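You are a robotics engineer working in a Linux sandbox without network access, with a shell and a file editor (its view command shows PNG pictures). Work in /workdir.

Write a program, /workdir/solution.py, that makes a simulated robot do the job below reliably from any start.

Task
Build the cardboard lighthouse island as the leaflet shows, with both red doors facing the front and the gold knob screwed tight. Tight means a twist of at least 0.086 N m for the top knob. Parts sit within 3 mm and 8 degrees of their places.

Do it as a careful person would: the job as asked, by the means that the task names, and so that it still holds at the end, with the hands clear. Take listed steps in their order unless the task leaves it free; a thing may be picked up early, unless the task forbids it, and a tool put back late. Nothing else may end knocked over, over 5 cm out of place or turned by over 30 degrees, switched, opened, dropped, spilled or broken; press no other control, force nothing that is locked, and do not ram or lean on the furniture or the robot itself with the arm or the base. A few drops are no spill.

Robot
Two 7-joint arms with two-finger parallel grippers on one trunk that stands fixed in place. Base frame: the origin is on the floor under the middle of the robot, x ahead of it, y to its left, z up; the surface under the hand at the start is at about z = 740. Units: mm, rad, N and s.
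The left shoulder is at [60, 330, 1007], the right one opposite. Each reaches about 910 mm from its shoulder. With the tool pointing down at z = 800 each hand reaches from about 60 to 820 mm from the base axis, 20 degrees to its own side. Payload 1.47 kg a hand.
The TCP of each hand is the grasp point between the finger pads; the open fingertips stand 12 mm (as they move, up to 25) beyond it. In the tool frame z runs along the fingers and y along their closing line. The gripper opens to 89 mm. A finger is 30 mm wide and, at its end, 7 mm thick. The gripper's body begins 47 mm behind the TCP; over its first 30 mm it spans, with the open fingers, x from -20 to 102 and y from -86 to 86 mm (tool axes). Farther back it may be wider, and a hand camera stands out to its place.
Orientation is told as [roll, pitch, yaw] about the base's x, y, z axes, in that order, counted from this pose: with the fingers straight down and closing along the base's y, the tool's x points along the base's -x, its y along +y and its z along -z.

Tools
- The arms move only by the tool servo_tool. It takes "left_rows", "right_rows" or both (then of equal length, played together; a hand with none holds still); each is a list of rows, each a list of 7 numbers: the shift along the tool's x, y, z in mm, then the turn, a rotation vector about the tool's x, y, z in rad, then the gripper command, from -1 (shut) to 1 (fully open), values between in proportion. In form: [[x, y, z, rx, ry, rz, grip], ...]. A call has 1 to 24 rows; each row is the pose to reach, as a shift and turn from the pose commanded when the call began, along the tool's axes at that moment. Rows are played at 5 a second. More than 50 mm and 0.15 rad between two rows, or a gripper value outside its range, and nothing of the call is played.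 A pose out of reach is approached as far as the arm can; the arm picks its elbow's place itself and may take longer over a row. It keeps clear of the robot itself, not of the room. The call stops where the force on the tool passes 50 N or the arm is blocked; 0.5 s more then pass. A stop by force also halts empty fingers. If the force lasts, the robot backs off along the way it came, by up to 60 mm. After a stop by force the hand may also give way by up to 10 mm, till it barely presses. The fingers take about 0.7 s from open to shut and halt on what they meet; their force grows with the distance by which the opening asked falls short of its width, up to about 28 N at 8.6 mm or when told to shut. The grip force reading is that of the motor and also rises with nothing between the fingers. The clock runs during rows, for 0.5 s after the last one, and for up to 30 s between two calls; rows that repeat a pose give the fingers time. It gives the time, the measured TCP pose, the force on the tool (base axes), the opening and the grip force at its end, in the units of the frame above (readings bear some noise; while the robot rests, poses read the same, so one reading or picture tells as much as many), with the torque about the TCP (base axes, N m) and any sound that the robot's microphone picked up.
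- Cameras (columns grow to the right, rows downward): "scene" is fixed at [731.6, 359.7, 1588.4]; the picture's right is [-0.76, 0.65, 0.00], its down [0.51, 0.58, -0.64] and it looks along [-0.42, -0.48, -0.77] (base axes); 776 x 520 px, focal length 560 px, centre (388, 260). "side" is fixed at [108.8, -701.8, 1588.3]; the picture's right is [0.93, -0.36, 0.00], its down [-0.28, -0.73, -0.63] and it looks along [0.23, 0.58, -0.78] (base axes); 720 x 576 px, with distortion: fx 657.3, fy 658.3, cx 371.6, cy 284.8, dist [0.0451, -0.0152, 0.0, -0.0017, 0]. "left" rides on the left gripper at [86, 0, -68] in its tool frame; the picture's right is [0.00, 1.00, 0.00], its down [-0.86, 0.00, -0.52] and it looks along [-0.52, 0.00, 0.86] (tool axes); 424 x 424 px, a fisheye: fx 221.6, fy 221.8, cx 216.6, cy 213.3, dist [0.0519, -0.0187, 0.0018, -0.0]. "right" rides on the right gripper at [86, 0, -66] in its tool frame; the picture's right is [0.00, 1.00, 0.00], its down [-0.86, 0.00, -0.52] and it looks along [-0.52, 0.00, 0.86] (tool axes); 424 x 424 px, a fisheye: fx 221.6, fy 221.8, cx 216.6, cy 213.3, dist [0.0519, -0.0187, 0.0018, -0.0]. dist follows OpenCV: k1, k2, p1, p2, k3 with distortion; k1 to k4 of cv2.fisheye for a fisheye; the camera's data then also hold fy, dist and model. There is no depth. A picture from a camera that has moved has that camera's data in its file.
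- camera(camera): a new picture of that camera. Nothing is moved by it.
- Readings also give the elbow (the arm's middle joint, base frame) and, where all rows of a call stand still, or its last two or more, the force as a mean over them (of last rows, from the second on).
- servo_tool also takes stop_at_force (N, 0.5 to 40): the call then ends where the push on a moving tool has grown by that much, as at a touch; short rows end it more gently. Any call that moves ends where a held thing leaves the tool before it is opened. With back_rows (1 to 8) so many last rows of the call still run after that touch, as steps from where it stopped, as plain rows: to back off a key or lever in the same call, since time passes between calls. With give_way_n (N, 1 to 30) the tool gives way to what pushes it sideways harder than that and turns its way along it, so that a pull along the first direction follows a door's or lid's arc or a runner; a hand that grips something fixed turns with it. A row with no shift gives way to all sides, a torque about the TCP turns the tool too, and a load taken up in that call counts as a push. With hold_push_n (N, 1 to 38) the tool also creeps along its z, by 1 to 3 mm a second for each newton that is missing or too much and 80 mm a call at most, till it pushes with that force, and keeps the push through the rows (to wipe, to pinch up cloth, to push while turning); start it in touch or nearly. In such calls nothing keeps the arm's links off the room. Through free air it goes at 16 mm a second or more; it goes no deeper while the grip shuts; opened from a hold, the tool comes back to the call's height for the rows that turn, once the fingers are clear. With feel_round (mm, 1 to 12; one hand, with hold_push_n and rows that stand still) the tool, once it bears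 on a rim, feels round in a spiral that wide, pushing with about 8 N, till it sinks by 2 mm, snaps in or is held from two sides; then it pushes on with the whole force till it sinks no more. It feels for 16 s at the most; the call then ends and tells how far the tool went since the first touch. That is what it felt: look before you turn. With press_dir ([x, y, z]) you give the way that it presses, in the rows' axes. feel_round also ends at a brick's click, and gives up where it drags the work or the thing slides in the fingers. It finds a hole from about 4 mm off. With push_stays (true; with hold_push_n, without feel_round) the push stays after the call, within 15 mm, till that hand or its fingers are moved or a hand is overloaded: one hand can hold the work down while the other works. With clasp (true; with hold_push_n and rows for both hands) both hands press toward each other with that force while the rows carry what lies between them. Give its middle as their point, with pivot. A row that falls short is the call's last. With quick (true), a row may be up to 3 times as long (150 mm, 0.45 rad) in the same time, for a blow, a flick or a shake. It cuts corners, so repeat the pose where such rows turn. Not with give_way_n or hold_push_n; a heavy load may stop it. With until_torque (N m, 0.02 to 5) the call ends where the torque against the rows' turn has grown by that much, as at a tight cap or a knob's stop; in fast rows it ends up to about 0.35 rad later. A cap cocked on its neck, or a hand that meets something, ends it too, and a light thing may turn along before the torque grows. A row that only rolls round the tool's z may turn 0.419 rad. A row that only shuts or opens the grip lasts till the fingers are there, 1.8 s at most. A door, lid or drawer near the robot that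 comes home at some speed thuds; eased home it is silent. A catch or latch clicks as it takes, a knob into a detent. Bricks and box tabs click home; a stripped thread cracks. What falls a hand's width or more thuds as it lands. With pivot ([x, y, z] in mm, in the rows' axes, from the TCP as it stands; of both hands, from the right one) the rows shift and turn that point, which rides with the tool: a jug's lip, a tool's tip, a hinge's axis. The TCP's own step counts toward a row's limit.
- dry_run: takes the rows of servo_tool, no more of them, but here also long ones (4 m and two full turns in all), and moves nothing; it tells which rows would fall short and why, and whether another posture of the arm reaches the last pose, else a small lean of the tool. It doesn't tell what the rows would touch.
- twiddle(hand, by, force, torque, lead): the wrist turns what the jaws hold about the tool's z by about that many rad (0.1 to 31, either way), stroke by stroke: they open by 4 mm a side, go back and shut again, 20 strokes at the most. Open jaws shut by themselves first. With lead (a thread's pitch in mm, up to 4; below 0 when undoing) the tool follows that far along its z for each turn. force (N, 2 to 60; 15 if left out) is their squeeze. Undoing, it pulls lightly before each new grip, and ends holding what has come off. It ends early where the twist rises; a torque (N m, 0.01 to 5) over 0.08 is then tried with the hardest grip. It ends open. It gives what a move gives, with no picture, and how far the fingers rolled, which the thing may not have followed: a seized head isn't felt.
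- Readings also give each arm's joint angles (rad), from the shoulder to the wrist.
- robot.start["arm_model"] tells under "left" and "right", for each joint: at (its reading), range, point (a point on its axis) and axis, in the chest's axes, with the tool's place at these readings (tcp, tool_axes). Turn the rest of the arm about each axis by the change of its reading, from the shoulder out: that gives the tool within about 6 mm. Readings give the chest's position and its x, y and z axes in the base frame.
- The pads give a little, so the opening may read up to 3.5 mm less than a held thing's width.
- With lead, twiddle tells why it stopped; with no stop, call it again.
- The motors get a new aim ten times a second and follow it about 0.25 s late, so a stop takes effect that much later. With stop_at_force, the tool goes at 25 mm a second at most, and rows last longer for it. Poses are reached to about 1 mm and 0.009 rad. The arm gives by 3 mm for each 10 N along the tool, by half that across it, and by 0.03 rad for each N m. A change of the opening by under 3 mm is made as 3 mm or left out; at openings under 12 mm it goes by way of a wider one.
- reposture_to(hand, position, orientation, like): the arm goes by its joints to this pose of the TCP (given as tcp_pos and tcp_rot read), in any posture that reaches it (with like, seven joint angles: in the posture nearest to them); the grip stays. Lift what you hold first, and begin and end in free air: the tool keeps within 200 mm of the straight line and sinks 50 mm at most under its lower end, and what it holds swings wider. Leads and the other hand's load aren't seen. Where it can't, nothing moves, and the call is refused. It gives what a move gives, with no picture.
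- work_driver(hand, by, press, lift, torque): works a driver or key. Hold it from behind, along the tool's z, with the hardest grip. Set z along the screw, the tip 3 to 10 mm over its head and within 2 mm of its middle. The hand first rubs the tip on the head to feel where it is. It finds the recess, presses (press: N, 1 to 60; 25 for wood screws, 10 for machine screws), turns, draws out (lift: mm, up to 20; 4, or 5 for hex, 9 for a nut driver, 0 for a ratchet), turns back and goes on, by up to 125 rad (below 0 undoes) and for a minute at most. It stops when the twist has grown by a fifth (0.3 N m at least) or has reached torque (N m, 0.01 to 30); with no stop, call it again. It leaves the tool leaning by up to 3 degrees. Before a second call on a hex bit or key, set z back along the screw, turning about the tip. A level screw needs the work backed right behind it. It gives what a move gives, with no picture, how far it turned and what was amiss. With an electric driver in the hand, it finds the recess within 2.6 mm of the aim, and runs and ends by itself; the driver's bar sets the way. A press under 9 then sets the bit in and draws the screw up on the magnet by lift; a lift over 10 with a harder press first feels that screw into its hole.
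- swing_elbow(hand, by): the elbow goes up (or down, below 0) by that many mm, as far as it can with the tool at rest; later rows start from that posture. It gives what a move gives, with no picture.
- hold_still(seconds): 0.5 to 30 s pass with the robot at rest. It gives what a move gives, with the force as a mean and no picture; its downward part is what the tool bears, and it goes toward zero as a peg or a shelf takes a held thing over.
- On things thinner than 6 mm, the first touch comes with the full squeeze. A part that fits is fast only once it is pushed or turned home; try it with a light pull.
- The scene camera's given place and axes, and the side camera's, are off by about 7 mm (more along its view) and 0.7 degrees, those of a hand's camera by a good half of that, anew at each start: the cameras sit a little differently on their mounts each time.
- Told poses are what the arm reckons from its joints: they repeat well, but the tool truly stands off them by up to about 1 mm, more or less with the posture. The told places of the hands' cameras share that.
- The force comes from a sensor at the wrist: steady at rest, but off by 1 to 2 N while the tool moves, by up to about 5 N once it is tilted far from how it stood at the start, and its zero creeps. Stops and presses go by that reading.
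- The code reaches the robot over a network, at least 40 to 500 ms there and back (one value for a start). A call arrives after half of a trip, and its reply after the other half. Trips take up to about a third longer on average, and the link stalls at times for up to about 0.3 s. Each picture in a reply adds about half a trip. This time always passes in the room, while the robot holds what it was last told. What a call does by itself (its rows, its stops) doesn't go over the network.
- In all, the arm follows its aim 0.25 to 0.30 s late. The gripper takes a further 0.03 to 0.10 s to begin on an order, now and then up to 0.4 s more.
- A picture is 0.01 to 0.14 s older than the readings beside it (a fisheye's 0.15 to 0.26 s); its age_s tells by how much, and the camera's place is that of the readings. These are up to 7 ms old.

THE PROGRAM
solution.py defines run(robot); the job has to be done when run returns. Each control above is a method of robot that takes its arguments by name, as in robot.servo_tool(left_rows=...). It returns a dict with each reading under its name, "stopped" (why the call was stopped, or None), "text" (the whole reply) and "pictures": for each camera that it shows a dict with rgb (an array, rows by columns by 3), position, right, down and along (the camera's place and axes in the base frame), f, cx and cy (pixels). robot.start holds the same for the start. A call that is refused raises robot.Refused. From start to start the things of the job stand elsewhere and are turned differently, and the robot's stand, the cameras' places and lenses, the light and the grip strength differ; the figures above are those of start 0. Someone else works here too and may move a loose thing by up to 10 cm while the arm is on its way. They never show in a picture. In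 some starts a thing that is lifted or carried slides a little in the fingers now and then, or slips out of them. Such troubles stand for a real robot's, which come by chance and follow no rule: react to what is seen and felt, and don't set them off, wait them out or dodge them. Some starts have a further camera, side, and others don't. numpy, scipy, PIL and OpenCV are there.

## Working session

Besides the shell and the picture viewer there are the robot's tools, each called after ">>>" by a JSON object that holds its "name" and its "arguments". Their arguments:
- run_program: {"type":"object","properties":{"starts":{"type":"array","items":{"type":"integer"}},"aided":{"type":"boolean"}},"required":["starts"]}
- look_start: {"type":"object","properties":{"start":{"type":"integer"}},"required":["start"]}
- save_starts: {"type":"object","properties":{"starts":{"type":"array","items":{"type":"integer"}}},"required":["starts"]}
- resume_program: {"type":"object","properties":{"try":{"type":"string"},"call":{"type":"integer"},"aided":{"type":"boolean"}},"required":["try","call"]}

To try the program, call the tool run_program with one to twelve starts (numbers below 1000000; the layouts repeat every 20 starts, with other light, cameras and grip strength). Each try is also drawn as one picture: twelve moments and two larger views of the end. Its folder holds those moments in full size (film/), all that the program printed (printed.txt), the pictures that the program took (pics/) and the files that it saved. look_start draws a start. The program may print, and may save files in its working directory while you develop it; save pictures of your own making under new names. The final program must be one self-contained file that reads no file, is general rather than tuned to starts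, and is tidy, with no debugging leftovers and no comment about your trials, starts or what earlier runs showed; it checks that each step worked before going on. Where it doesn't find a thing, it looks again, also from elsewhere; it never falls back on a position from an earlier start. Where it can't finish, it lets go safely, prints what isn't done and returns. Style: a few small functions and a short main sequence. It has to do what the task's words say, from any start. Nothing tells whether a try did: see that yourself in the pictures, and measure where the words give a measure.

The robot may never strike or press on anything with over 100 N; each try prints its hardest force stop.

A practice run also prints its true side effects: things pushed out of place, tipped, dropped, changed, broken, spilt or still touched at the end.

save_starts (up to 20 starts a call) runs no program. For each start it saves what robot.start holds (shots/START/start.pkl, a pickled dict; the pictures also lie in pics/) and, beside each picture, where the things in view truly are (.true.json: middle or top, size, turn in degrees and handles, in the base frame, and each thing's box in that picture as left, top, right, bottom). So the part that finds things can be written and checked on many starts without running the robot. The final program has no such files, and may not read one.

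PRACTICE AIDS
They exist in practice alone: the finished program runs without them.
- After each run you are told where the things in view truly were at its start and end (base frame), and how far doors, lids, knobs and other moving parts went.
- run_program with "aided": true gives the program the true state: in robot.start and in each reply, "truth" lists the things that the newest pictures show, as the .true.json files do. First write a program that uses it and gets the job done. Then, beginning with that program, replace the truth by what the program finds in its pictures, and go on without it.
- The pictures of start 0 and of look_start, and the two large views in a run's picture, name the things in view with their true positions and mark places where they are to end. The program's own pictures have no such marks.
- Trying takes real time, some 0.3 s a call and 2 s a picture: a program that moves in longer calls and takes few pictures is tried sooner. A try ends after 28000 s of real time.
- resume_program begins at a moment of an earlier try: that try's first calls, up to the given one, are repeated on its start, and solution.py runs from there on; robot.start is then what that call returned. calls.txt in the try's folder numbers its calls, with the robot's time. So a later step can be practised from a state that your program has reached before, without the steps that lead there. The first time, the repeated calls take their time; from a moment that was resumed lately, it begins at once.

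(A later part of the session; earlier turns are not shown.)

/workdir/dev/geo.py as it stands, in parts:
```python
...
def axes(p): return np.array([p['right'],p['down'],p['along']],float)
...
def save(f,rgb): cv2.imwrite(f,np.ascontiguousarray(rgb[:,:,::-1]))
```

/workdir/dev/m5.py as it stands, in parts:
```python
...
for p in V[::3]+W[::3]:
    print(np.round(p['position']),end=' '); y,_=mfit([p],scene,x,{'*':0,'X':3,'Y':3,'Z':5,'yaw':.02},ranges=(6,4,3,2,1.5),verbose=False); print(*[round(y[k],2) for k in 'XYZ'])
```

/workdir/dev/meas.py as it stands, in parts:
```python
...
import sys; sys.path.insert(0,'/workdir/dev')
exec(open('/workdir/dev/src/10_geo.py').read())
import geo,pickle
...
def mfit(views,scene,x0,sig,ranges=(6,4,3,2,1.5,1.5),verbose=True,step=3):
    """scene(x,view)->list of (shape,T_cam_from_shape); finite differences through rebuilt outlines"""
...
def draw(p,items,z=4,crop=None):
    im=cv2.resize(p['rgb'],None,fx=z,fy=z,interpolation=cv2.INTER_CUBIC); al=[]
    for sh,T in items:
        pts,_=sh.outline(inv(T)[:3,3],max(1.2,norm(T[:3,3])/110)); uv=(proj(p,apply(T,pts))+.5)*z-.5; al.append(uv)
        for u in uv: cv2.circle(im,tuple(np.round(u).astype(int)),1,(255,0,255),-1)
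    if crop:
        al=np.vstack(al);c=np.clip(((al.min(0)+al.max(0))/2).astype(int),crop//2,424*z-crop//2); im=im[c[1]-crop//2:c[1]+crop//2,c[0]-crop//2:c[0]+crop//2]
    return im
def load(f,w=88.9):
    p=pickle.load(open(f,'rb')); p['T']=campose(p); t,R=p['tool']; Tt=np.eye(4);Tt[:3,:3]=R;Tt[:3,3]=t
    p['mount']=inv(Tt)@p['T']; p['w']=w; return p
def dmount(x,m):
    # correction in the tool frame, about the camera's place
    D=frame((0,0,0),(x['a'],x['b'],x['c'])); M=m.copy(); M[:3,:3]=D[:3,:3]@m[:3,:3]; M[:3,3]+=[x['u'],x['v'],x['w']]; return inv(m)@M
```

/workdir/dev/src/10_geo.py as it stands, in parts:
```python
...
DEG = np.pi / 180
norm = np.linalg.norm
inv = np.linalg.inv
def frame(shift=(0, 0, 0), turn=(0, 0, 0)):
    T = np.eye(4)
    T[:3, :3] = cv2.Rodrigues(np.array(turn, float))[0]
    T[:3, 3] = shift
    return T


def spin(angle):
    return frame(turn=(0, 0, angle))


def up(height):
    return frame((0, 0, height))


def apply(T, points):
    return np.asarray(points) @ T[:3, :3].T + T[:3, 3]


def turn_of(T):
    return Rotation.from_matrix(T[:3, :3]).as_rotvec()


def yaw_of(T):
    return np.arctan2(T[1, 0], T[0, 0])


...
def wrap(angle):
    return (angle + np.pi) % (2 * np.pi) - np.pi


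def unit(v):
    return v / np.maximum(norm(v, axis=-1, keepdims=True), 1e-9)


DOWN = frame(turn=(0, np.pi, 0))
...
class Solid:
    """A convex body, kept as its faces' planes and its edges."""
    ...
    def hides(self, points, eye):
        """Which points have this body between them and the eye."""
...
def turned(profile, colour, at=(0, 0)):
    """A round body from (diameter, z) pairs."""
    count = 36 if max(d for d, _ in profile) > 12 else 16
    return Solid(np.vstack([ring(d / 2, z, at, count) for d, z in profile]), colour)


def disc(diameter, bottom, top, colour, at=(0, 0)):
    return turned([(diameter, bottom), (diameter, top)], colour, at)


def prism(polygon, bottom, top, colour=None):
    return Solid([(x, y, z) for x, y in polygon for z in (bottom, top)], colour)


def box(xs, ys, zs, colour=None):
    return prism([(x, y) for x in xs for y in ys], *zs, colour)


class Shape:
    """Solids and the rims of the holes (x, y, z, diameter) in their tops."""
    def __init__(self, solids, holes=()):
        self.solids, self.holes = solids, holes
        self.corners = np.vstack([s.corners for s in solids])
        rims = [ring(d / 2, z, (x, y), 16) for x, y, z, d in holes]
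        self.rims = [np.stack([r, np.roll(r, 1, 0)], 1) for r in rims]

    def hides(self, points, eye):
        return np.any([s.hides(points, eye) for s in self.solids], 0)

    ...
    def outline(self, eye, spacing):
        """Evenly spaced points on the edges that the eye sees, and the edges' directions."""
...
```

View /workdir/v/a.png

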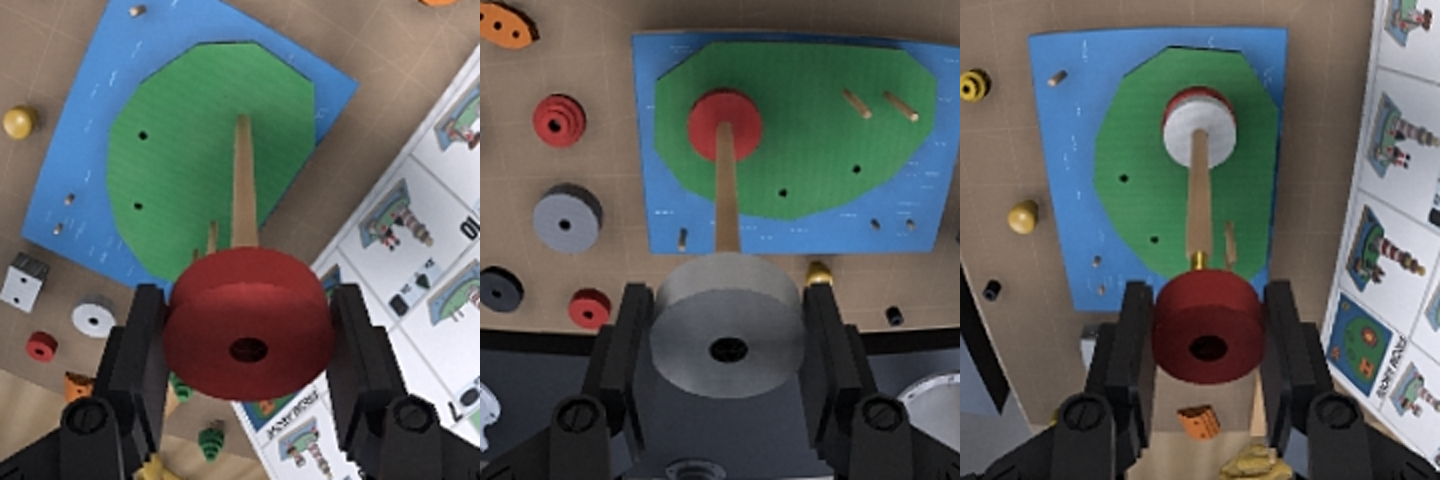

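```bash
cd /workdir
stat -c '%y %n' runs/006_start0/solution.py runs/006_start0/film.png runs/007_start0/solution.py runs/007_start0/hov*.pkl runs/007_start0/film.png runs/006_start0/knob0a.pkl runs/006_start0/sails.pkl; grep -c thud runs/007_start0/printed.txt
cd dev; cat > m7.py <<'EOF'
from meas import *
M=dict(w=-8.05,u=6.85,v=-1.55,a=-0.001,b=-0.004,c=0.003)
V=[load(f'../runs/005_start0/c{k}.pkl') for k in range(12)]+[load(f'../runs/004_start0/r{k}.pkl') for k in range(11)]
def sc(x,p):
    T=inv(p['T']@dmount(M,p['mount']))@frame((414.85,-104.45,749))
    return [(Shape([box((x['x0'],x['x1']),(x['y0'],x['y1']),(x['mz'],0)),box((-89.5,89.5),(-124.5,124.5),(x['bz'],20)),box((x['hx0'],x['hx1']),(x['hy0'],x['hy1']),(0,x['hz'])),
      Solid([(a+d,y,z) for d in (0,2) for y in (x['ly0'],x['ly1']) for a,z in ((x['lx0'],x['lz0']),(x['lx1'],x['lz1']))])]),T)]
x=dict(x0=-215,x1=345,y0=-350,y1=355,mz=-6,bz=2,hx0=90,hx1=130,hy0=-335,hy1=-175,hz=22,ly0=-210,ly1=210,lx0=165,lz0=5,lx1=313,lz1=262)
x,_=mfit(V,sc,x,{'*':5},ranges=(12,10,8,6,4,3,2))
geo.save('../v/a.png',np.hstack([draw(V[k],sc(x,V[k]),2)[:750] for k in (0,3)]))
EOF
python3 m7.py
```

```text
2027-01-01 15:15:50.298392057 +0000 runs/006_start0/solution.py
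1970-01-01 00:00:00.000000000 +0000 runs/006_start0/film.png
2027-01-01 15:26:08.898205934 +0000 runs/007_start0/solution.py
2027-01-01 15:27:09.648423435 +0000 runs/007_start0/hov33.pkl
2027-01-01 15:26:42.172148163 +0000 runs/007_start0/hov45.pkl
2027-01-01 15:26:22.230464159 +0000 runs/007_start0/hov49.pkl
1970-01-01 00:00:00.000000000 +0000 runs/007_start0/film.png
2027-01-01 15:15:57.329825596 +0000 runs/006_start0/knob0a.pkl
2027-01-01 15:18:42.760078621 +0000 runs/006_start0/sails.pkl
1
n 10309 med|e| 0.23
x0=-213.83(0.03) x1=354.27(0.37) y0=-359.04(0.05) y1=359.87(0.08) mz=-68.85(1.37) bz=3.26(0.04) hx0=90.24(0.04) hx1=130.08(0.08) hy0=-334.44(0.10) hy1=-174.91(0.07) hz=22.56(0.06) ly0=-209.67(0.07) ly1=210.12(0.12) lx0=155.15(0.05) lz0=5.74(0.07) lx1=305.60(2.53) lz1=266.28(4.34)
```

View /workdir/v/a.png

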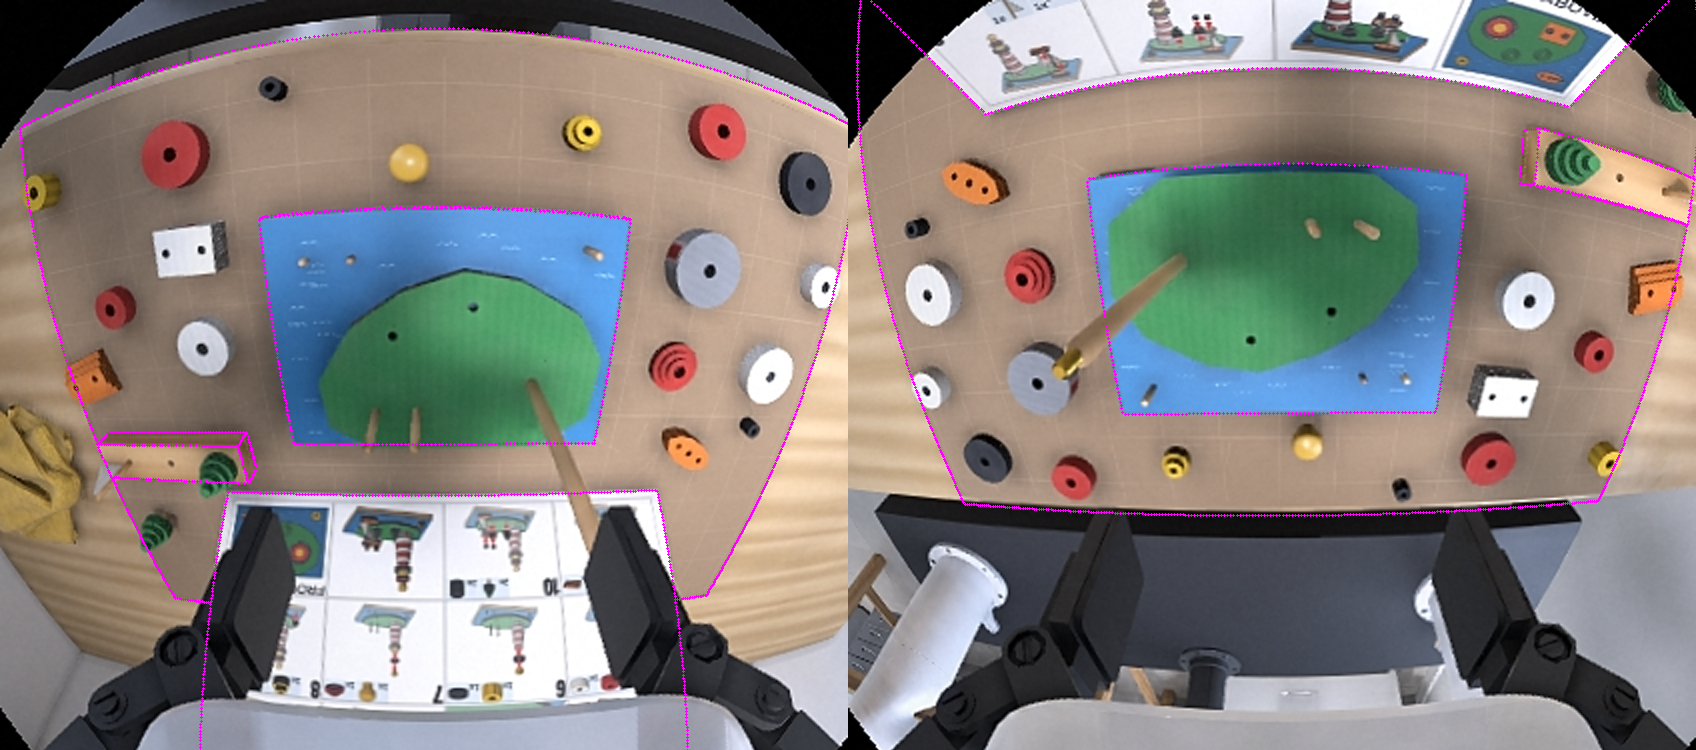

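>>> {"name": "save_starts", "arguments": {"starts": [20,21,22,23,24,25,26,27,28,29,30,31,32,33,34,35,36,37,38,39]}}

```text
shots/20: start.pkl, pics/000_scene.true.json, pics/000_right.true.json, pics/000_left.true.json, pics/000_side.true.json
shots/21: start.pkl, pics/000_scene.true.json, pics/000_right.true.json, pics/000_left.true.json, pics/000_side.true.json
shots/22: start.pkl, pics/000_scene.true.json, pics/000_right.true.json, pics/000_left.true.json, pics/000_side.true.json
shots/23: start.pkl, pics/000_scene.true.json, pics/000_right.true.json, pics/000_left.true.json, pics/000_side.true.json
shots/24: start.pkl, pics/000_scene.true.json, pics/000_right.true.json, pics/000_left.true.json, pics/000_side.true.json
shots/25: start.pkl, pics/000_scene.true.json, pics/000_right.true.json, pics/000_left.true.json, pics/000_side.true.json
shots/26: start.pkl, pics/000_scene.true.json, pics/000_right.true.json, pics/000_left.true.json, pics/000_side.true.json
shots/27: start.pkl, pics/000_scene.true.json, pics/000_right.true.json, pics/000_left.true.json, pics/000_side.true.json
shots/28: start.pkl, pics/000_scene.true.json, pics/000_right.true.json, pics/000_left.true.json, pics/000_side.true.json
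shots/29: start.pkl, pics/000_scene.true.json, pics/000_right.true.json, pics/000_left.true.json, pics/000_side.true.json
shots/30: start.pkl, pics/000_scene.true.json, pics/000_right.true.json, pics/000_left.true.json, pics/000_side.true.json
shots/31: start.pkl, pics/000_scene.true.json, pics/000_right.true.json, pics/000_left.true.json, pics/000_side.true.json
shots/32: start.pkl, pics/000_scene.true.json, pics/000_right.true.json, pics/000_left.true.json, pics/000_side.true.json
shots/33: start.pkl, pics/000_scene.true.json, pics/000_right.true.json, pics/000_left.true.json, pics/000_side.true.json
shots/34: start.pkl, pics/000_scene.true.json, pics/000_right.true.json, pics/000_left.true.json, pics/000_side.true.json
shots/35: start.pkl, pics/000_scene.true.json, pics/000_right.true.json, pics/000_left.true.json, pics/000_side.true.json
shots/36: start.pkl, pics/000_scene.true.json, pics/000_right.true.json, pics/000_left.true.json, pics/000_side.true.json
shots/37: start.pkl, pics/000_scene.true.json, pics/000_right.true.json, pics/000_left.true.json, pics/000_side.true.json
shots/38: start.pkl, pics/000_scene.true.json, pics/000_right.true.json, pics/000_left.true.json, pics/000_side.true.json
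shots/39: start.pkl, pics/000_scene.true.json, pics/000_right.true.json, pics/000_left.true.json, pics/000_side.true.json
```

>>> {"name": "save_starts", "arguments": {"starts": [40,41,42,43,44,45,46,47,48,49,50,51,52,53,54,55,56,57,58,59]}}

```text
shots/40: start.pkl, pics/000_scene.true.json, pics/000_right.true.json, pics/000_left.true.json, pics/000_side.true.json
shots/41: start.pkl, pics/000_scene.true.json, pics/000_right.true.json, pics/000_left.true.json, pics/000_side.true.json
shots/42: start.pkl, pics/000_scene.true.json, pics/000_right.true.json, pics/000_left.true.json, pics/000_side.true.json
shots/43: start.pkl, pics/000_scene.true.json, pics/000_right.true.json, pics/000_left.true.json, pics/000_side.true.json
shots/44: start.pkl, pics/000_scene.true.json, pics/000_right.true.json, pics/000_left.true.json, pics/000_side.true.json
shots/45: start.pkl, pics/000_scene.true.json, pics/000_right.true.json, pics/000_left.true.json, pics/000_side.true.json
shots/46: start.pkl, pics/000_scene.true.json, pics/000_right.true.json, pics/000_left.true.json, pics/000_side.true.json
shots/47: start.pkl, pics/000_scene.true.json, pics/000_right.true.json, pics/000_left.true.json, pics/000_side.true.json
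shots/48: start.pkl, pics/000_scene.true.json, pics/000_right.true.json, pics/000_left.true.json, pics/000_side.true.json
shots/49: start.pkl, pics/000_scene.true.json, pics/000_right.true.json, pics/000_left.true.json, pics/000_side.true.json
shots/50: start.pkl, pics/000_scene.true.json, pics/000_right.true.json, pics/000_left.true.json, pics/000_side.true.json
shots/51: start.pkl, pics/000_scene.true.json, pics/000_right.true.json, pics/000_left.true.json, pics/000_side.true.json
shots/52: start.pkl, pics/000_scene.true.json, pics/000_right.true.json, pics/000_left.true.json, pics/000_side.true.json
shots/53: start.pkl, pics/000_scene.true.json, pics/000_right.true.json, pics/000_left.true.json, pics/000_side.true.json
shots/54: start.pkl, pics/000_scene.true.json, pics/000_right.true.json, pics/000_left.true.json, pics/000_side.true.json
shots/55: start.pkl, pics/000_scene.true.json, pics/000_right.true.json, pics/000_left.true.json, pics/000_side.true.json
shots/56: start.pkl, pics/000_scene.true.json, pics/000_right.true.json, pics/000_left.true.json, pics/000_side.true.json
shots/57: start.pkl, pics/000_scene.true.json, pics/000_right.true.json, pics/000_left.true.json, pics/000_side.true.json
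shots/58: start.pkl, pics/000_scene.true.json, pics/000_right.true.json, pics/000_left.true.json, pics/000_side.true.json
shots/59: start.pkl, pics/000_scene.true.json, pics/000_right.true.json, pics/000_left.true.json, pics/000_side.true.json
```

```bash
cd /workdir/dev; cat > src/20_kit.py <<'EOF'


# ---------------------------------------------------------------- the kit
# A part's frame lies in the middle of its underside, z up, a door facing -x.
# The board's frame lies on the mat under the middle of the sea, x away from the front.


def peg(diameter, bottom, top, colour, at):
    tip = [(diameter * np.cos(a), top + diameter / 2 * (np.sin(a) - 1)) for a in (0, 0.6, 1.2)]
    return turned([(diameter, bottom)] + tip, colour, at)


def tiers(colour, steps, bottom=0):
    """Discs on top of each other from (diameter, top) pairs."""
    bottoms = [bottom] + [top for _, top in steps]
    return [disc(diameter, z, top, colour) for (diameter, top), z in zip(steps, bottoms)]


def bored(colour, steps, bore=10.6):
    return Shape(tiers(colour, steps), [(0, 0, steps[-1][1], bore)])


SEA, ISLAND, ROD_TOP = 20, 32, 207
ROD, BUOY_PEG, MOORING, PLOT = (30, 62), (-66, 95), (-58, -78), (52, -36)
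COTTAGE_PEGS, BOAT_PEGS = [(52, -21), (52, -51)], [(-58, -62), (-58, -94)]
TREE_HOLES = [(-26, 18), (-6, -36)]
SHORE = [(84, 70), (58, 108), (10, 112), (-22, 92), (-44, 50), (-50, 12), (-36, -30), (-12, -66), (28, -92),
         (66, -88), (84, -60)]
MAT = (-205, 355), (-360, 360)
MAT_THICKNESS = 9

BASE = Shape([box((-89.6, 89.6), (-124.5, 124.5), (3.3, SEA), 'blue'), prism(SHORE, SEA, ISLAND, 'green'),
              turned([(10, ISLAND), (10, 192), (6.5, 194.5)], 'wood', ROD), peg(6, 194.5, ROD_TOP, 'yellow', ROD),
              peg(5.8, SEA, 47.5, 'wood', BUOY_PEG)]
             + [peg(6, ISLAND, 84, 'wood', at) for at in COTTAGE_PEGS]
             + [peg(4.6, SEA, 32, 'wood', at) for at in BOAT_PEGS],
             [(*at, ISLAND, 6.3) for at in TREE_HOLES])
HOLDER = Shape([box((90, 130), (-335, -175), (0, 22), 'wood')])
LEAFLET = Shape([Solid([(x, y, z) for y in (-210, 210) for x, z in ((152, 0), (305, 265), (325, 0))], 'white')])

HULL = [(x * i, y * j) for x, y in ((0, 30), (9, 22), (13, 10)) for i in (1, -1) for j in (1, -1)]
SHAPES = {
    'tower foot': bored('grey', [(58, 20)]),
    'large white drum': bored('white', [(53, 16)]),
    'large red drum': bored('red', [(49, 16)]),
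    'middle white drum': bored('white', [(45, 16)]),
    'middle red drum': bored('red', [(41, 16)]),
    'small white drum': bored('white', [(37, 16)]),
    'small red drum': bored('red', [(33, 16)]),
    'gallery disc': bored('black', [(52, 12)]),
    'lantern drum': bored('yellow', [(30, 20)]),
    'tower roof': bored('red', [(42, 8), (32, 12), (22, 16)]),
    'gold knob': Shape([disc(15.8, 0, 11.5, 'yellow'),
                        turned([(21, 11.5), (24.5, 13.7), (24.5, 22.8), (21.6, 25.5), (12, 27.4)], 'yellow')]),
    'buoy': bored('yellow', [(24, 12), (16, 20)], 6.6),
    'boat': Shape([prism(HULL, 0, 16, 'orange')], [(0, -16, 16, 5.5), (0, 0, 16, 6.4), (0, 16, 16, 5.5)]),
    'cottage': Shape([box((-17, 17), (-24, 24), (0, 24), 'white')], [(0, y, 24, 6.6) for y in (-15, 15)]),
    'sail': Shape([disc(6, 0, 72, 'wood'), Solid([(x, y, z) for x in (-0.5, 0.5) for y, z in
                                                  ((-2, 22.7), (-31.5, 22.7), (-8, 66.8), (-2, 66.8))], 'white')]),
    'cottage roof': Shape([box((-x, x), (-27, 27), zs, 'orange') for x, zs in
                           ((21, (0, 8)), (15, (8, 12)), (9, (12, 16)))], [(0, y, 16, 6.6) for y in (-15, 15)]),
    'fir tree': Shape([disc(5.8, 0, 20, 'wood')] + tiers('green', [(32, 32), (25, 40), (18, 48), (10, 56)], 20)),
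    'chimney pot': bored('black', [(15, 16)], 6.6),
}

# ---------------------------------------------------------------- the hand (tool frame)

OPEN = 88.9


def fingertip(opening):
    """How far the fingertips stand beyond the TCP."""
    return np.interp(opening, [0, 22, 45, 67, OPEN], [24.4, 25.2, 23.8, 19.6, 12])


@functools.lru_cache(None)
def fingers(opening):
    gap, tip = opening / 2, fingertip(opening)
    knuckle = 54 + 0.42 * opening, -34 - 0.3 * opening
    link = [(gap, tip - 42), (gap + 14, tip - 40), knuckle, (knuckle[0], knuckle[1] - 14), (30, -70), (gap / 2, -47)]
    return [solid for s in (1, -1) for solid in (
        box((-15, 15), (s * gap, s * (gap + 7.8)), (tip - 12, tip)),
        box((-15, 15), (s * gap, s * (gap + 13.5)), (tip - 43, tip - 10)),
        Solid([(x, s * y, z) for x in (-14, 14) for y, z in link]))]


PALM = Solid([(x, y, z) for y in (-54, 54) for x, z in ((-24, -47), (32, -47), (38, -160), (-38, -160))])
BEHIND_PALM = [box((-57, -30), (-19, 19), (-123, -80)), disc(100, -200, -150, None), disc(130, -290, -200, None),
               Solid([(x, y, z) for y in (-17, 17) for x, z in ((70, -76), (99, -64), (112, -88), (35, -132), (32, -112))])]
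OPEN_PADS = Shape([box((-14.9, 14.4), (s * 44.6, s * 52.3), (-3, 11)) for s in (1, -1)])
EOF
sed -i '1i import functools\n' src/10_geo.py
cat > src/30_view.py <<'EOF'


# ---------------------------------------------------------------- pictures and edge fitting


def camera_frame(picture):
    u, _, v = np.linalg.svd(np.array([picture['right'], picture['down'], picture['along']], float).T)
    T = frame(picture['position'])
    T[:3, :3] = u @ v
    return T


def sample(image, pixels):
    pixels = np.asarray(pixels, np.float32)
    rows = pixels.reshape(len(pixels), -1, 2)
    return cv2.remap(image, rows, None, cv2.INTER_LINEAR).reshape(pixels.shape[:-1] + image.shape[2:])


class View:
    """A hand camera's picture with the poses of the tool and the camera."""

    def __init__(self, picture, tool, mount, opening):
        self.lens = {key: picture[key] for key in ('f', 'fy', 'cx', 'cy', 'dist')}
        self.rgb = picture['rgb'].astype(np.float32)
        self.tool, self.camera = tool, tool @ mount
        self.screens = [(Shape(fingers(round(opening)) + [PALM]), tool)]
        red, green, blue = np.moveaxis(self.rgb, -1, 0)
        contrast = np.dstack([(red + green + blue) / 3, (red - green) * 1.2, (blue - (red + green) / 2) * 1.2])
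        self.contrast = cv2.resize(contrast, None, fx=2, fy=2, interpolation=cv2.INTER_CUBIC)

    def project(self, points):
        """Pixels of points given in the camera's frame."""
        lens, k = self.lens, self.lens['dist']
        off_axis = np.hypot(points[..., 0], points[..., 1]) + 1e-9
        angle = np.arctan2(off_axis, points[..., 2]).clip(0, 1.6)
        bent = angle * (1 + k[0] * angle ** 2 + k[1] * angle ** 4 + k[2] * angle ** 6 + k[3] * angle ** 8)
        return points[..., :2] * (bent / off_axis)[..., None] * (lens['f'], lens['fy']) + (lens['cx'], lens['cy'])

    def pixels(self, points):
        return self.project(apply(inv(self.camera), points))

    def sees(self, points, screens=()):
        """Which points lie in the picture, hidden neither by the hand nor by (shape, pose) screens."""
        pixels, size = self.pixels(points), np.array(self.rgb.shape[1::-1])
        seen = (norm(pixels - size / 2, axis=1) < 0.53 * size[0]) & ((pixels > 4) & (pixels < size - 5)).all(1)
        for shape, pose in [*self.screens, *screens]:
            back = inv(pose)
            seen[seen] = ~shape.hides(apply(back, points[seen]), apply(back, self.camera[:3, 3]))
        return seen

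    def edges(self, pixels, normals, reach):
        """The offset (px) and strength of the likeliest edge along each normal."""
        steps = np.arange(-reach - 1, reach + 1.01, 0.25)
        line = pixels[:, None] + steps[:, None] * normals[:, None]
        along = (normals[:, ::-1] * (1, -1))[:, None]
        profile = sum(sample(self.contrast, (line + a * along) * 2 + 0.5) for a in (-0.8, 0, 0.8)) / 3
        slope, steps = norm(profile[:, 6:] - profile[:, :-6], axis=-1), steps[4:-4]
        peaks = (slope[:, 1:-1] >= slope[:, :-2]) & (slope[:, 1:-1] >= slope[:, 2:])
        merit = peaks * slope[:, 1:-1] * np.exp(-(steps / reach) ** 2)
        best, row = merit.argmax(1), np.arange(len(pixels))
        a, b, c = (slope[row, best + i] for i in range(3))
        fine = np.clip(0.5 * (a - c) / np.minimum(a - 2 * b + c, -1e-6), -1, 1)
        return steps[best] + 0.25 * fine, b * peaks[row, best]


def match_outline(view, shape, to_camera, screens, reach):
    """A shape's visible outline points, the picture's edges next to them, the normals and weights."""
    eye = inv(to_camera)[:3, 3]
    distance = norm(eye - shape.corners.mean(0))
    points, directions = shape.outline(eye, max(distance / 130, np.ptp(shape.corners, axis=0).max() / 90))
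    if screens is not None:
        seen = view.sees(apply(view.camera @ to_camera, points), screens)
        points, directions = points[seen], directions[seen]
    if not len(points):
        return points, np.zeros((0, 2)), np.zeros((0, 2)), np.zeros(0), np.zeros(0)
    pixels = view.project(apply(to_camera, points))
    tangents = view.project(apply(to_camera, points + 0.2 * directions)) - pixels
    normals = unit(tangents)[:, ::-1] * (1, -1)
    offsets, strengths = view.edges(pixels, normals, reach)
    return points, pixels + offsets[:, None] * normals, normals, np.clip((strengths - 3) / 18, 0, 1), offsets


def fit(sights, placing, sigma, reaches):
    """Fits parameters with prior 0 +- sigma to the edges in (view, shape, screens) sights.

    placing(parameters) gives each shape's pose in its camera's frame. Returns the parameters and the share of
    the outlines that lies on edges."""
    sigma = np.asarray(sigma, float)
    x = np.zeros(len(sigma))

    def misses(at):
        return np.concatenate([((view.project(apply(T, m[0])) - m[1]) * m[2]).sum(1)
                               for (view, _, _), T, m in zip(sights, placing(at * sigma), matches)])

    for reach in reaches:
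        matches = [match_outline(view, shape, T, screens, reach)
                   for (view, shape, screens), T in zip(sights, placing(x * sigma))]
        trust, miss = np.concatenate([m[3] for m in matches]), misses(x)
        if len(miss) < 10:
            return x * sigma, 0.0
        slopes = np.stack([misses(x + step) - miss for step in 1e-3 * np.eye(len(x))], 1) / 1e-3
        step = np.zeros(len(x))
        for _ in range(6):
            weights = trust / (1 + ((miss + slopes @ step) / (0.25 * reach)) ** 2) / (0.4 * reach) ** 2
            step = -np.linalg.solve(slopes.T @ (slopes * weights[:, None]) + np.eye(len(x)),
                                    slopes.T @ (weights * miss) + x)
        x += step
    return x * sigma, np.mean(np.sqrt(trust) * np.exp(-((miss + slopes @ step) / 0.7) ** 2))


def fit_pose(views, shape, pose, sigma, reaches, screens=(), axes=None):
    """Refines a pose by three shifts and three turns about the shape's middle, along the given frame's axes."""
    pivot = frame() if axes is None else axes.copy()
    pivot[:3, 3] = apply(pose, shape.middle)
    before, after = [inv(view.camera) @ pivot for view in views], inv(pivot) @ pose

    def placing(x):
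        moved = frame(x[:3], x[3:]) @ after
        return [T @ moved for T in before]

    x, support = fit([(view, shape, screens) for view in views], placing, sigma, reaches)
    return pivot @ frame(x[:3], x[3:]) @ after, support


def grid(xs, ys, z, step):
    x, y = np.meshgrid(np.arange(*xs, step), np.arange(*ys, step), indexing='ij')
    return np.dstack([x, y, np.full(x.shape, float(z))])


def spot_base(view):
    """The board's rough pose from the blue sea and the green island in it, or None."""
    step = 3
    plane = grid((50, 950), (-600, 600), TABLE_GUESS + MAT_THICKNESS + SEA, step)
    red, green, blue = np.moveaxis(sample(view.rgb, view.pixels(plane)) + 8, -1, 0)
    sea, land = (blue > 1.5 * red) & (blue > 1.1 * green), (green > 1.3 * red) & (green > 1.1 * blue)
    both = cv2.morphologyEx((sea | land).astype(np.uint8), cv2.MORPH_CLOSE, np.ones((3, 3)))
    count, labels = cv2.connectedComponents(cv2.morphologyEx(both, cv2.MORPH_OPEN, np.ones((5, 5))))
    worth = [min((sea & (labels == i)).sum(), (land & (labels == i)).sum()) for i in range(1, count)]
    if max(worth, default=0) * step ** 2 < 8000:
        return None
    patch = labels == 1 + np.argmax(worth)
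    middle, size, angle = cv2.minAreaRect(plane[patch & sea][:, :2].astype(np.float32))
    if abs(max(size) - 249) > 30 or abs(min(size) - 179) > 25:
        return None
    yaw = angle * DEG + (np.pi / 2 if size[0] > size[1] else 0)
    if (plane[patch & land][:, :2].mean(0) - middle) @ (np.cos(yaw), np.sin(yaw)) < 0:
        yaw += np.pi
    return frame((*middle, TABLE_GUESS + MAT_THICKNESS), (0, 0, wrap(yaw)))


def fit_mount(views, mount):
    """The camera's true place on the hand and the board's pose, from views turned about the tool's z, or None."""
    spotted = [(view, spot_base(view)) for view in views]
    found = [(view, fit_pose([view], BASE, pose, [8, 8, 8, 0.005, 0.005, 0.03], (7, 5, 3, 2))[0])
             for view, pose in spotted if pose is not None]
    if len(found) < 3:
        return None
    terms = np.vstack([np.c_[np.eye(3), -view.tool[:3, :2]] for view, _ in found])
    rough = np.linalg.lstsq(terms, np.concatenate([pose[:3, 3] for _, pose in found]), rcond=None)[0]
    board = frame(rough[:3], (0, 0, yaw_of(found[0][1])))

    def pads_support(shift):
        matches = [match_outline(view, OPEN_PADS, inv(frame(shift) @ mount), None, 2) for view in views]
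        return sum(np.mean(m[3] * np.exp(-m[4] ** 2)) for m in matches)

    shift = max(((*rough[3:], z) for z in np.arange(-22, 22, 0.5)), key=pads_support)
    mount, board = frame(shift) @ mount, up(-shift[2]) @ board

    def placing(x):
        to_camera, pose = inv(mount @ frame(x[:3], x[3:6])), board @ frame(x[6:9], x[9:])
        return [to_camera @ inv(view.tool) @ pose for view in views] + [to_camera] * len(views)

    for view in views:
        view.camera = view.tool @ mount
    sights = [(view, BASE, ()) for view in views] + [(view, OPEN_PADS, None) for view in views]
    x, support = fit(sights, placing, [3] * 3 + [0.01] * 3 + [3] * 3 + [0.002, 0.002, 0.02], (4, 3, 2, 1.5, 1.5))
    mount = mount @ frame(x[:3], x[3:6])
    for view in views:
        view.camera = view.tool @ mount
    return (mount, board @ frame(x[6:9], x[9:])) if support > 0.4 else None
EOF
python3 - <<'EOF'
s=open('src/10_geo.py').read()
s=s.replace("""        self.corners = np.vstack([s.corners for s in solids])
""","""        self.corners = np.vstack([s.corners for s in solids])
        self.middle = (self.corners.min(0) + self.corners.max(0)) / 2
""")
open('src/10_geo.py','w').write(s)
s=open('src/20_kit.py').read()
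s=s.replace("MAT_THICKNESS = 9\n","TABLE_GUESS, MAT_THICKNESS = 740, 9\n")
open('src/20_kit.py','w').write(s)
EOF
cat > src/50_hand.py <<'EOF'


# ---------------------------------------------------------------- moving a hand


class Trouble(Exception):
    """A step that went wrong and may be tried again."""


def tool_at(position, yaw):
    return frame(position, (0, 0, yaw)) @ DOWN


def split_lean(tool):
    """A tool's orientation as a yaw and a lean (rotation vector) from straight down."""
    axis = np.cross((0, 0, -1), tool[:3, 2])
    lean = unit(axis) * np.arctan2(norm(axis), -tool[2, 2])
    return yaw_of(frame(turn=-lean) @ tool @ DOWN), lean


class Hand:
    def __init__(self, robot, name):
        self.robot, self.name, self.side = robot, name, 1 if name == 'left' else -1
        self.shoulder = np.array([60, 330 * self.side, 1007])
        self.reply, self.bias = robot.start, np.zeros(3)
        self.asked = self.opening
        self.told_mount = self.mount = inv(self.pose) @ camera_frame(robot.start['pictures'][name])

    @property
    def opening(self):
        return self.reply[self.name + '_grip_width']

    @property
    def pose(self):
        T = frame(self.reply[self.name + '_tcp_pos'] + self.bias)
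        T[:3, :3] = Rotation.from_euler('xyz', self.reply[self.name + '_tcp_rot']).as_matrix()
        return T @ DOWN

    def bearing(self, position):
        return np.arctan2(position[1] - self.shoulder[1], position[0] - self.shoulder[0])

    def wound(self, tool):
        """How far the last joint is wound from its one end (0) toward the other (two pi)."""
        return self.side * (split_lean(tool)[0] - self.bearing(tool[:3, 3])) % (2 * np.pi)

    def yaw_for(self, position, wound):
        return self.bearing(position) + self.side * wound

    def path(self, start, end, step):
        """Poses along a straight line; the yaw takes the way round that the last joint allows."""
        (yaw0, lean0), (yaw1, lean1) = split_lean(start), split_lean(end)
        turn = wrap(yaw1 - yaw0)
        if abs(turn) > 0.3:
            wound = self.wound(start)
            if abs(wound - np.pi) > 2.4:
                joint = self.reply[self.name + '_joint angles'][6]
                wound = np.pi + joint + wrap(wound - np.pi - joint)
            allowed = self.yaw_for(end[:3, 3], self.wound(end)) - self.yaw_for(start[:3, 3], wound)
            turn = allowed + wrap(turn - allowed)
        shift = end[:3, 3] - start[:3, 3]
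        count = int(max(norm(shift) / step, (abs(turn) + norm(lean1 - lean0)) / 0.14)) + 1
        return [frame(start[:3, 3] + f * shift, lean0 + f * (lean1 - lean0)) @ spin(yaw0 + f * turn) @ DOWN
                for f in np.arange(1, count + 1) / count]

    def rows(self, poses, start):
        grip = float(np.clip(2 * self.asked / OPEN - 1, -1, 1))
        steps = [inv(start) @ pose for pose in poses]
        return [[*map(float, T[:3, 3]), *map(float, turn_of(T)), grip] for T in steps]

    def play(self, poses, **options):
        """Goes through the poses; tells whether it got to the last without a stop."""
        start = self.pose
        for i in range(0, len(poses), 22):
            self.reply = self.robot.servo_tool(**{self.name + '_rows': self.rows(poses[i:i + 22], start)}, **options)
            if self.reply['stopped']:
                return False
            start = poses[i:i + 22][-1]
        return True

    def move(self, *waypoints, opening=None, step=45):
        if opening is not None:
            self.asked = opening
        poses = [self.pose]
        for waypoint in waypoints:
            poses += self.path(poses[-1], waypoint, step)
        if not self.play(poses[1:] + poses[-1:]):
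            raise Trouble(f"the {self.name} hand was {self.reply['stopped']}")

    def picture(self):
        return self.robot.camera(camera=self.name)['pictures'][self.name]

    def look(self):
        picture = self.picture()
        tool = camera_frame(picture) @ inv(self.told_mount)
        self.bias = self.bias + tool[:3, 3] - self.pose[:3, 3]
        return View(picture, tool, self.mount, self.opening)

    def calibrate(self, position):
        """Looks at the base three times, turned about the tool's z; returns the board's pose and the views."""
        pictures, mounts = [], []
        for wound in np.array([60, 180, 300]) * DEG:
            self.move(tool_at(position, self.yaw_for(position, wound)), opening=OPEN)
            pictures.append(self.picture())
            mounts.append(inv(self.pose) @ camera_frame(pictures[-1]))
        told = mounts[0] @ frame(turn=np.mean([turn_of(inv(mounts[0]) @ T) for T in mounts], 0))
        told[:3, 3] = np.mean([T[:3, 3] for T in mounts], 0)
        views = [View(p, camera_frame(p) @ inv(told), told, OPEN) for p in pictures]
        found = fit_mount(views, told)
        if found is None:
            raise Trouble(f"the {self.name} camera doesn't see the base well")
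        self.told_mount, self.mount = told, found[0]
        return found[1], views
EOF
cat > rec.py <<'EOF'


# ---- dev recorder
import pickle as _pk, time as _tm, traceback as _tb
np.set_printoptions(precision=2, suppress=True, linewidth=170)
class _Rec:
    def __init__(s, r):
        s._r = r; s.start = r.start; s.Refused = r.Refused; s.n = 0; s.f = open('rec.pkl', 'wb'); _pk.dump(('start', {}, r.start), s.f)
    def __getattr__(s, k):
        def call(**kw):
            try: rep = getattr(s._r, k)(**kw)
            except s.Refused as e:
                _pk.dump((k, kw, 'REFUSED ' + str(e)), s.f); s.f.flush(); raise
            s.n += 1; _pk.dump((k, kw, rep), s.f); s.f.flush(); return rep
        return call
_run = run
def run(robot):
    _run(_Rec(robot))
EOF
cat > build.py <<'EOF'
#!/usr/bin/env python3
# build.py [extra.py ...] : dev build (with recorder and LOG lines); build.py final : clean build
import glob,sys,re,os
os.chdir('/workdir/dev')
src=''.join(open(f).read() for f in sorted(glob.glob('src/*.py')))
open('sol.py','w').write(src)
if sys.argv[1:]==['final']:
    src=''.join(l for l in src.splitlines(True) if not l.rstrip().endswith('#LOG'))
else:
    src+=''.join('\n\n'+open(f).read() for f in sys.argv[1:])+open('rec.py').read()
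open('../solution.py','w').write(src); compile(src,'solution.py','exec'); print(len(src.splitlines()),'lines')
EOF
cat > t_survey.py <<'EOF'
def run(robot):
    import pickle
    hands=[Hand(robot,'left'),Hand(robot,'right')]
    park=lambda h: h.move(tool_at((250,420*h.side,1060),h.side*1.2))
    b=None
    for h in hands:
        b=b if b is not None else spot_base(View(robot.start['pictures'][h.name],h.pose,h.mount,OPEN))
    print('spot',None if b is None else b[:3,3])
    if b is None: b=frame((480,-60,749))
    park(hands[1]); out={}
    for h in hands:
        s=h.side
        try:
            board,views=h.calibrate(apply(b,(-20,30*s,250)))
        except Trouble as e:
            print(e); park(h); continue
        b=board
        print(h.name,board[:3,3],turn_of(board)*1000,(inv(h.told_mount)@h.mount)[:3,3])
        for p,w in (((-110,190*s,235),270),((-60,300*s,235),25),((130,280*s,235),25),((60,330*s,235),180)):
            p=apply(b,p); h.move(tool_at(p,h.yaw_for(p,w*DEG))); views.append(h.look())
        out[h.name]=(board,[(dict(v.lens,rgb=v.rgb.astype(np.uint8)),v.tool,h.mount) for v in views]); park(h)
    pickle.dump(out,open('survey.pkl','wb'))
EOF
python3 build.py t_survey.py
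```

```text
571 lines
```

>>> {"name": "run_program", "arguments": {"starts": [0,10,12]}}

```text
start 0: the program ran to its end; ended at 63 s after 33 calls; force stops 0; side effects: none; picture: runs/010_start0/film.png
truly, at the start (base frame, mm): tower foot middle [355.0, 90.0, 759.0], turned -20.0 degrees; large white drum middle [440.0, 185.0, 757.0], turned -90.0 degrees; large red drum middle [270.0, -295.0, 757.0], turned -90.0 degrees; middle white drum middle [419.0, -294.0, 757.0], turned 101.0 degrees; middle red drum middle [251.0, 89.0, 757.0], turned -180.0 degrees; small white drum middle [352.0, 223.0, 757.0], turned -13.0 degrees; small red drum middle [379.0, -376.0, 757.0], turned 125.0 degrees; gallery disc middle [270.0, 185.0, 755.0], turned -90.0 degrees; lantern drum middle [267.0, -434.0, 759.0], turned -111.0 degrees; tower roof middle [440.0, 85.0, 757.0], turned -90.0 degrees; cottage middle [341.0, -289.0, 761.0], turned -92.0 degrees; cottage roof middle [443.0, -432.0, 757.0], turned -75.0 degrees; chimney pot middle [497.0, 188.0, 757.0], turned -171.0 degrees; chimney pot middle [237.0, -217.0, 757.0], turned -67.0 degrees; fir tree middle [525.0, -300.0, 783.0], turned -90.0 degrees; fir tree middle [609.0, -406.0, 777.0], turned 12.0 degrees
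truly, at the end (base frame, mm): tower foot middle [355.0, 90.0, 759.0], turned -20.0 degrees; large white drum middle [440.0, 185.0, 757.0], turned -90.0 degrees; large red drum middle [270.0, -295.0, 757.0], turned -90.0 degrees; middle white drum middle [419.0, -294.0, 757.0], turned 101.0 degrees; middle red drum middle [251.0, 89.0, 757.0], turned -180.0 degrees; small white drum middle [352.0, 223.0, 757.0], turned -13.0 degrees; small red drum middle [379.0, -376.0, 757.0], turned 125.0 degrees; gallery disc middle [270.0, 185.0, 755.0], turned -90.0 degrees; lantern drum middle [267.0, -434.0, 759.0], turned -111.0 degrees; tower roof middle [440.0, 85.0, 757.0], turned -90.0 degrees; cottage middle [341.0, -289.0, 761.0], turned -92.0 degrees; cottage roof middle [443.0, -432.0, 757.0], turned -75.0 degrees; chimney pot middle [497.0, 188.0, 757.0], turned -171.0 degrees; chimney pot middle [237.0, -217.0, 757.0], turned -67.0 degrees; fir tree middle [525.0, -300.0, 783.0], turned -90.0 degrees; fir tree middle [609.0, -406.0, 777.0], turned 12.0 degrees
spot [ 411.5 -100.5  749. ]
left [ 414.28 -104.84  747.22] [-1.45 -0.75 -1.27] [-4.15  3.35  0.16]
right [ 415.61 -104.49  723.85] [ 3.78 -4.67 -8.67] [  0.49 -12.99  10.85]

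start 10: the program ran to its end; ended at 74 s after 33 calls; force stops 0; side effects: none; picture: runs/010_start10/film.png
truly, at the start (base frame, mm): tower foot middle [344.0, 215.0, 759.0], turned 40.0 degrees; large white drum middle [366.0, 88.0, 757.0], turned 79.0 degrees; large red drum middle [232.0, -287.0, 757.0], turned -110.0 degrees; middle white drum middle [439.0, -295.0, 757.0], turned -90.0 degrees; middle red drum middle [271.0, 117.0, 757.0], turned 0.0 degrees; small white drum middle [252.0, 36.0, 757.0], turned 151.0 degrees; small red drum middle [255.0, -381.0, 757.0], turned -63.0 degrees; gallery disc middle [249.0, 210.0, 755.0], turned -116.0 degrees; lantern drum middle [288.0, -443.0, 759.0], turned 166.0 degrees; tower roof middle [440.0, 85.0, 757.0], turned -90.0 degrees; cottage middle [367.0, -299.0, 761.0], turned -23.0 degrees; cottage roof middle [424.0, -459.0, 757.0], turned 101.0 degrees; chimney pot middle [539.0, 148.0, 757.0], turned 104.0 degrees; chimney pot middle [264.0, -225.0, 757.0], turned -24.0 degrees; fir tree middle [477.0, -290.0, 767.0], turned -59.0 degrees; fir tree middle [587.0, -381.0, 777.0], turned -93.0 degrees
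truly, at the end (base frame, mm): tower foot middle [344.0, 215.0, 759.0], turned 40.0 degrees; large white drum middle [366.0, 88.0, 757.0], turned 79.0 degrees; large red drum middle [232.0, -287.0, 757.0], turned -110.0 degrees; middle white drum middle [439.0, -295.0, 757.0], turned -90.0 degrees; middle red drum middle [271.0, 117.0, 757.0], turned 0.0 degrees; small white drum middle [252.0, 36.0, 757.0], turned 151.0 degrees; small red drum middle [255.0, -381.0, 757.0], turned -63.0 degrees; gallery disc middle [249.0, 210.0, 755.0], turned -116.0 degrees; lantern drum middle [288.0, -443.0, 759.0], turned 166.0 degrees; tower roof middle [440.0, 85.0, 757.0], turned -90.0 degrees; cottage middle [367.0, -299.0, 761.0], turned -23.0 degrees; cottage roof middle [424.0, -459.0, 757.0], turned 101.0 degrees; chimney pot middle [539.0, 148.0, 757.0], turned 104.0 degrees; chimney pot middle [264.0, -225.0, 757.0], turned -24.0 degrees; fir tree middle [477.0, -290.0, 767.0], turned -59.0 degrees; fir tree middle [587.0, -381.0, 777.0], turned -93.0 degrees
spot [ 410.  -106.5  749. ]
left [ 414.17 -105.04  761.77] [-0.82  1.86 -9.79] [ -1.41   9.08 -11.26]
right [ 414.28 -104.72  772.76] [-3.29  1.87  1.41] [ -0.92   8.91 -11.26]

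start 12: the program ran to its end; ended at 72 s after 33 calls; force stops 0; side effects: none; picture: runs/010_start12/film.png
truly, at the start (base frame, mm): tower foot middle [547.0, 51.0, 759.0], turned -94.0 degrees; large white drum middle [540.0, 135.0, 757.0], turned -90.0 degrees; large red drum middle [383.0, -317.0, 757.0], turned -14.0 degrees; middle white drum middle [565.0, -326.0, 757.0], turned -4.0 degrees; middle red drum middle [368.0, 70.0, 757.0], turned -148.0 degrees; small white drum middle [632.0, 115.0, 757.0], turned -38.0 degrees; small red drum middle [485.0, -522.0, 754.0], turned 78.0 degrees; gallery disc middle [364.0, 169.0, 755.0], turned 7.0 degrees; lantern drum middle [324.0, -411.0, 759.0], turned -156.0 degrees; tower roof middle [470.0, 141.0, 757.0], turned -60.0 degrees; cottage middle [482.0, -335.0, 761.0], turned 67.0 degrees; cottage roof middle [482.0, -440.0, 757.0], turned -178.0 degrees; chimney pot middle [599.0, 187.0, 757.0], turned -7.0 degrees; chimney pot middle [352.0, -232.0, 757.0], turned 54.0 degrees; fir tree middle [555.0, -376.0, 765.0], turned -57.0 degrees; fir tree middle [367.0, -497.0, 777.0], turned -163.0 degrees
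truly, at the end (base frame, mm): tower foot middle [547.0, 51.0, 759.0], turned -94.0 degrees; large white drum middle [540.0, 135.0, 757.0], turned -90.0 degrees; large red drum middle [383.0, -317.0, 757.0], turned -14.0 degrees; middle white drum middle [565.0, -326.0, 757.0], turned -4.0 degrees; middle red drum middle [368.0, 70.0, 757.0], turned -148.0 degrees; small white drum middle [632.0, 115.0, 757.0], turned -38.0 degrees; small red drum middle [485.0, -522.0, 754.0], turned 78.0 degrees; gallery disc middle [364.0, 169.0, 755.0], turned 7.0 degrees; lantern drum middle [324.0, -411.0, 759.0], turned -156.0 degrees; tower roof middle [470.0, 141.0, 757.0], turned -60.0 degrees; cottage middle [482.0, -335.0, 761.0], turned 67.0 degrees; cottage roof middle [482.0, -440.0, 757.0], turned -178.0 degrees; chimney pot middle [599.0, 187.0, 757.0], turned -7.0 degrees; chimney pot middle [352.0, -232.0, 757.0], turned 54.0 degrees; fir tree middle [555.0, -376.0, 765.0], turned -57.0 degrees; fir tree middle [367.0, -497.0, 777.0], turned -163.0 degrees
spot [ 507.5 -151.5  749. ]
left [ 516.25 -154.77  723.1 ] [ 2.07 -4.22 -7.89] [ 5.28 -6.82 15.98]
right [ 515.39 -155.03  748.5 ] [ 1.42 -1.92  2.31] [ 1.74  0.47 -8.36]
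```

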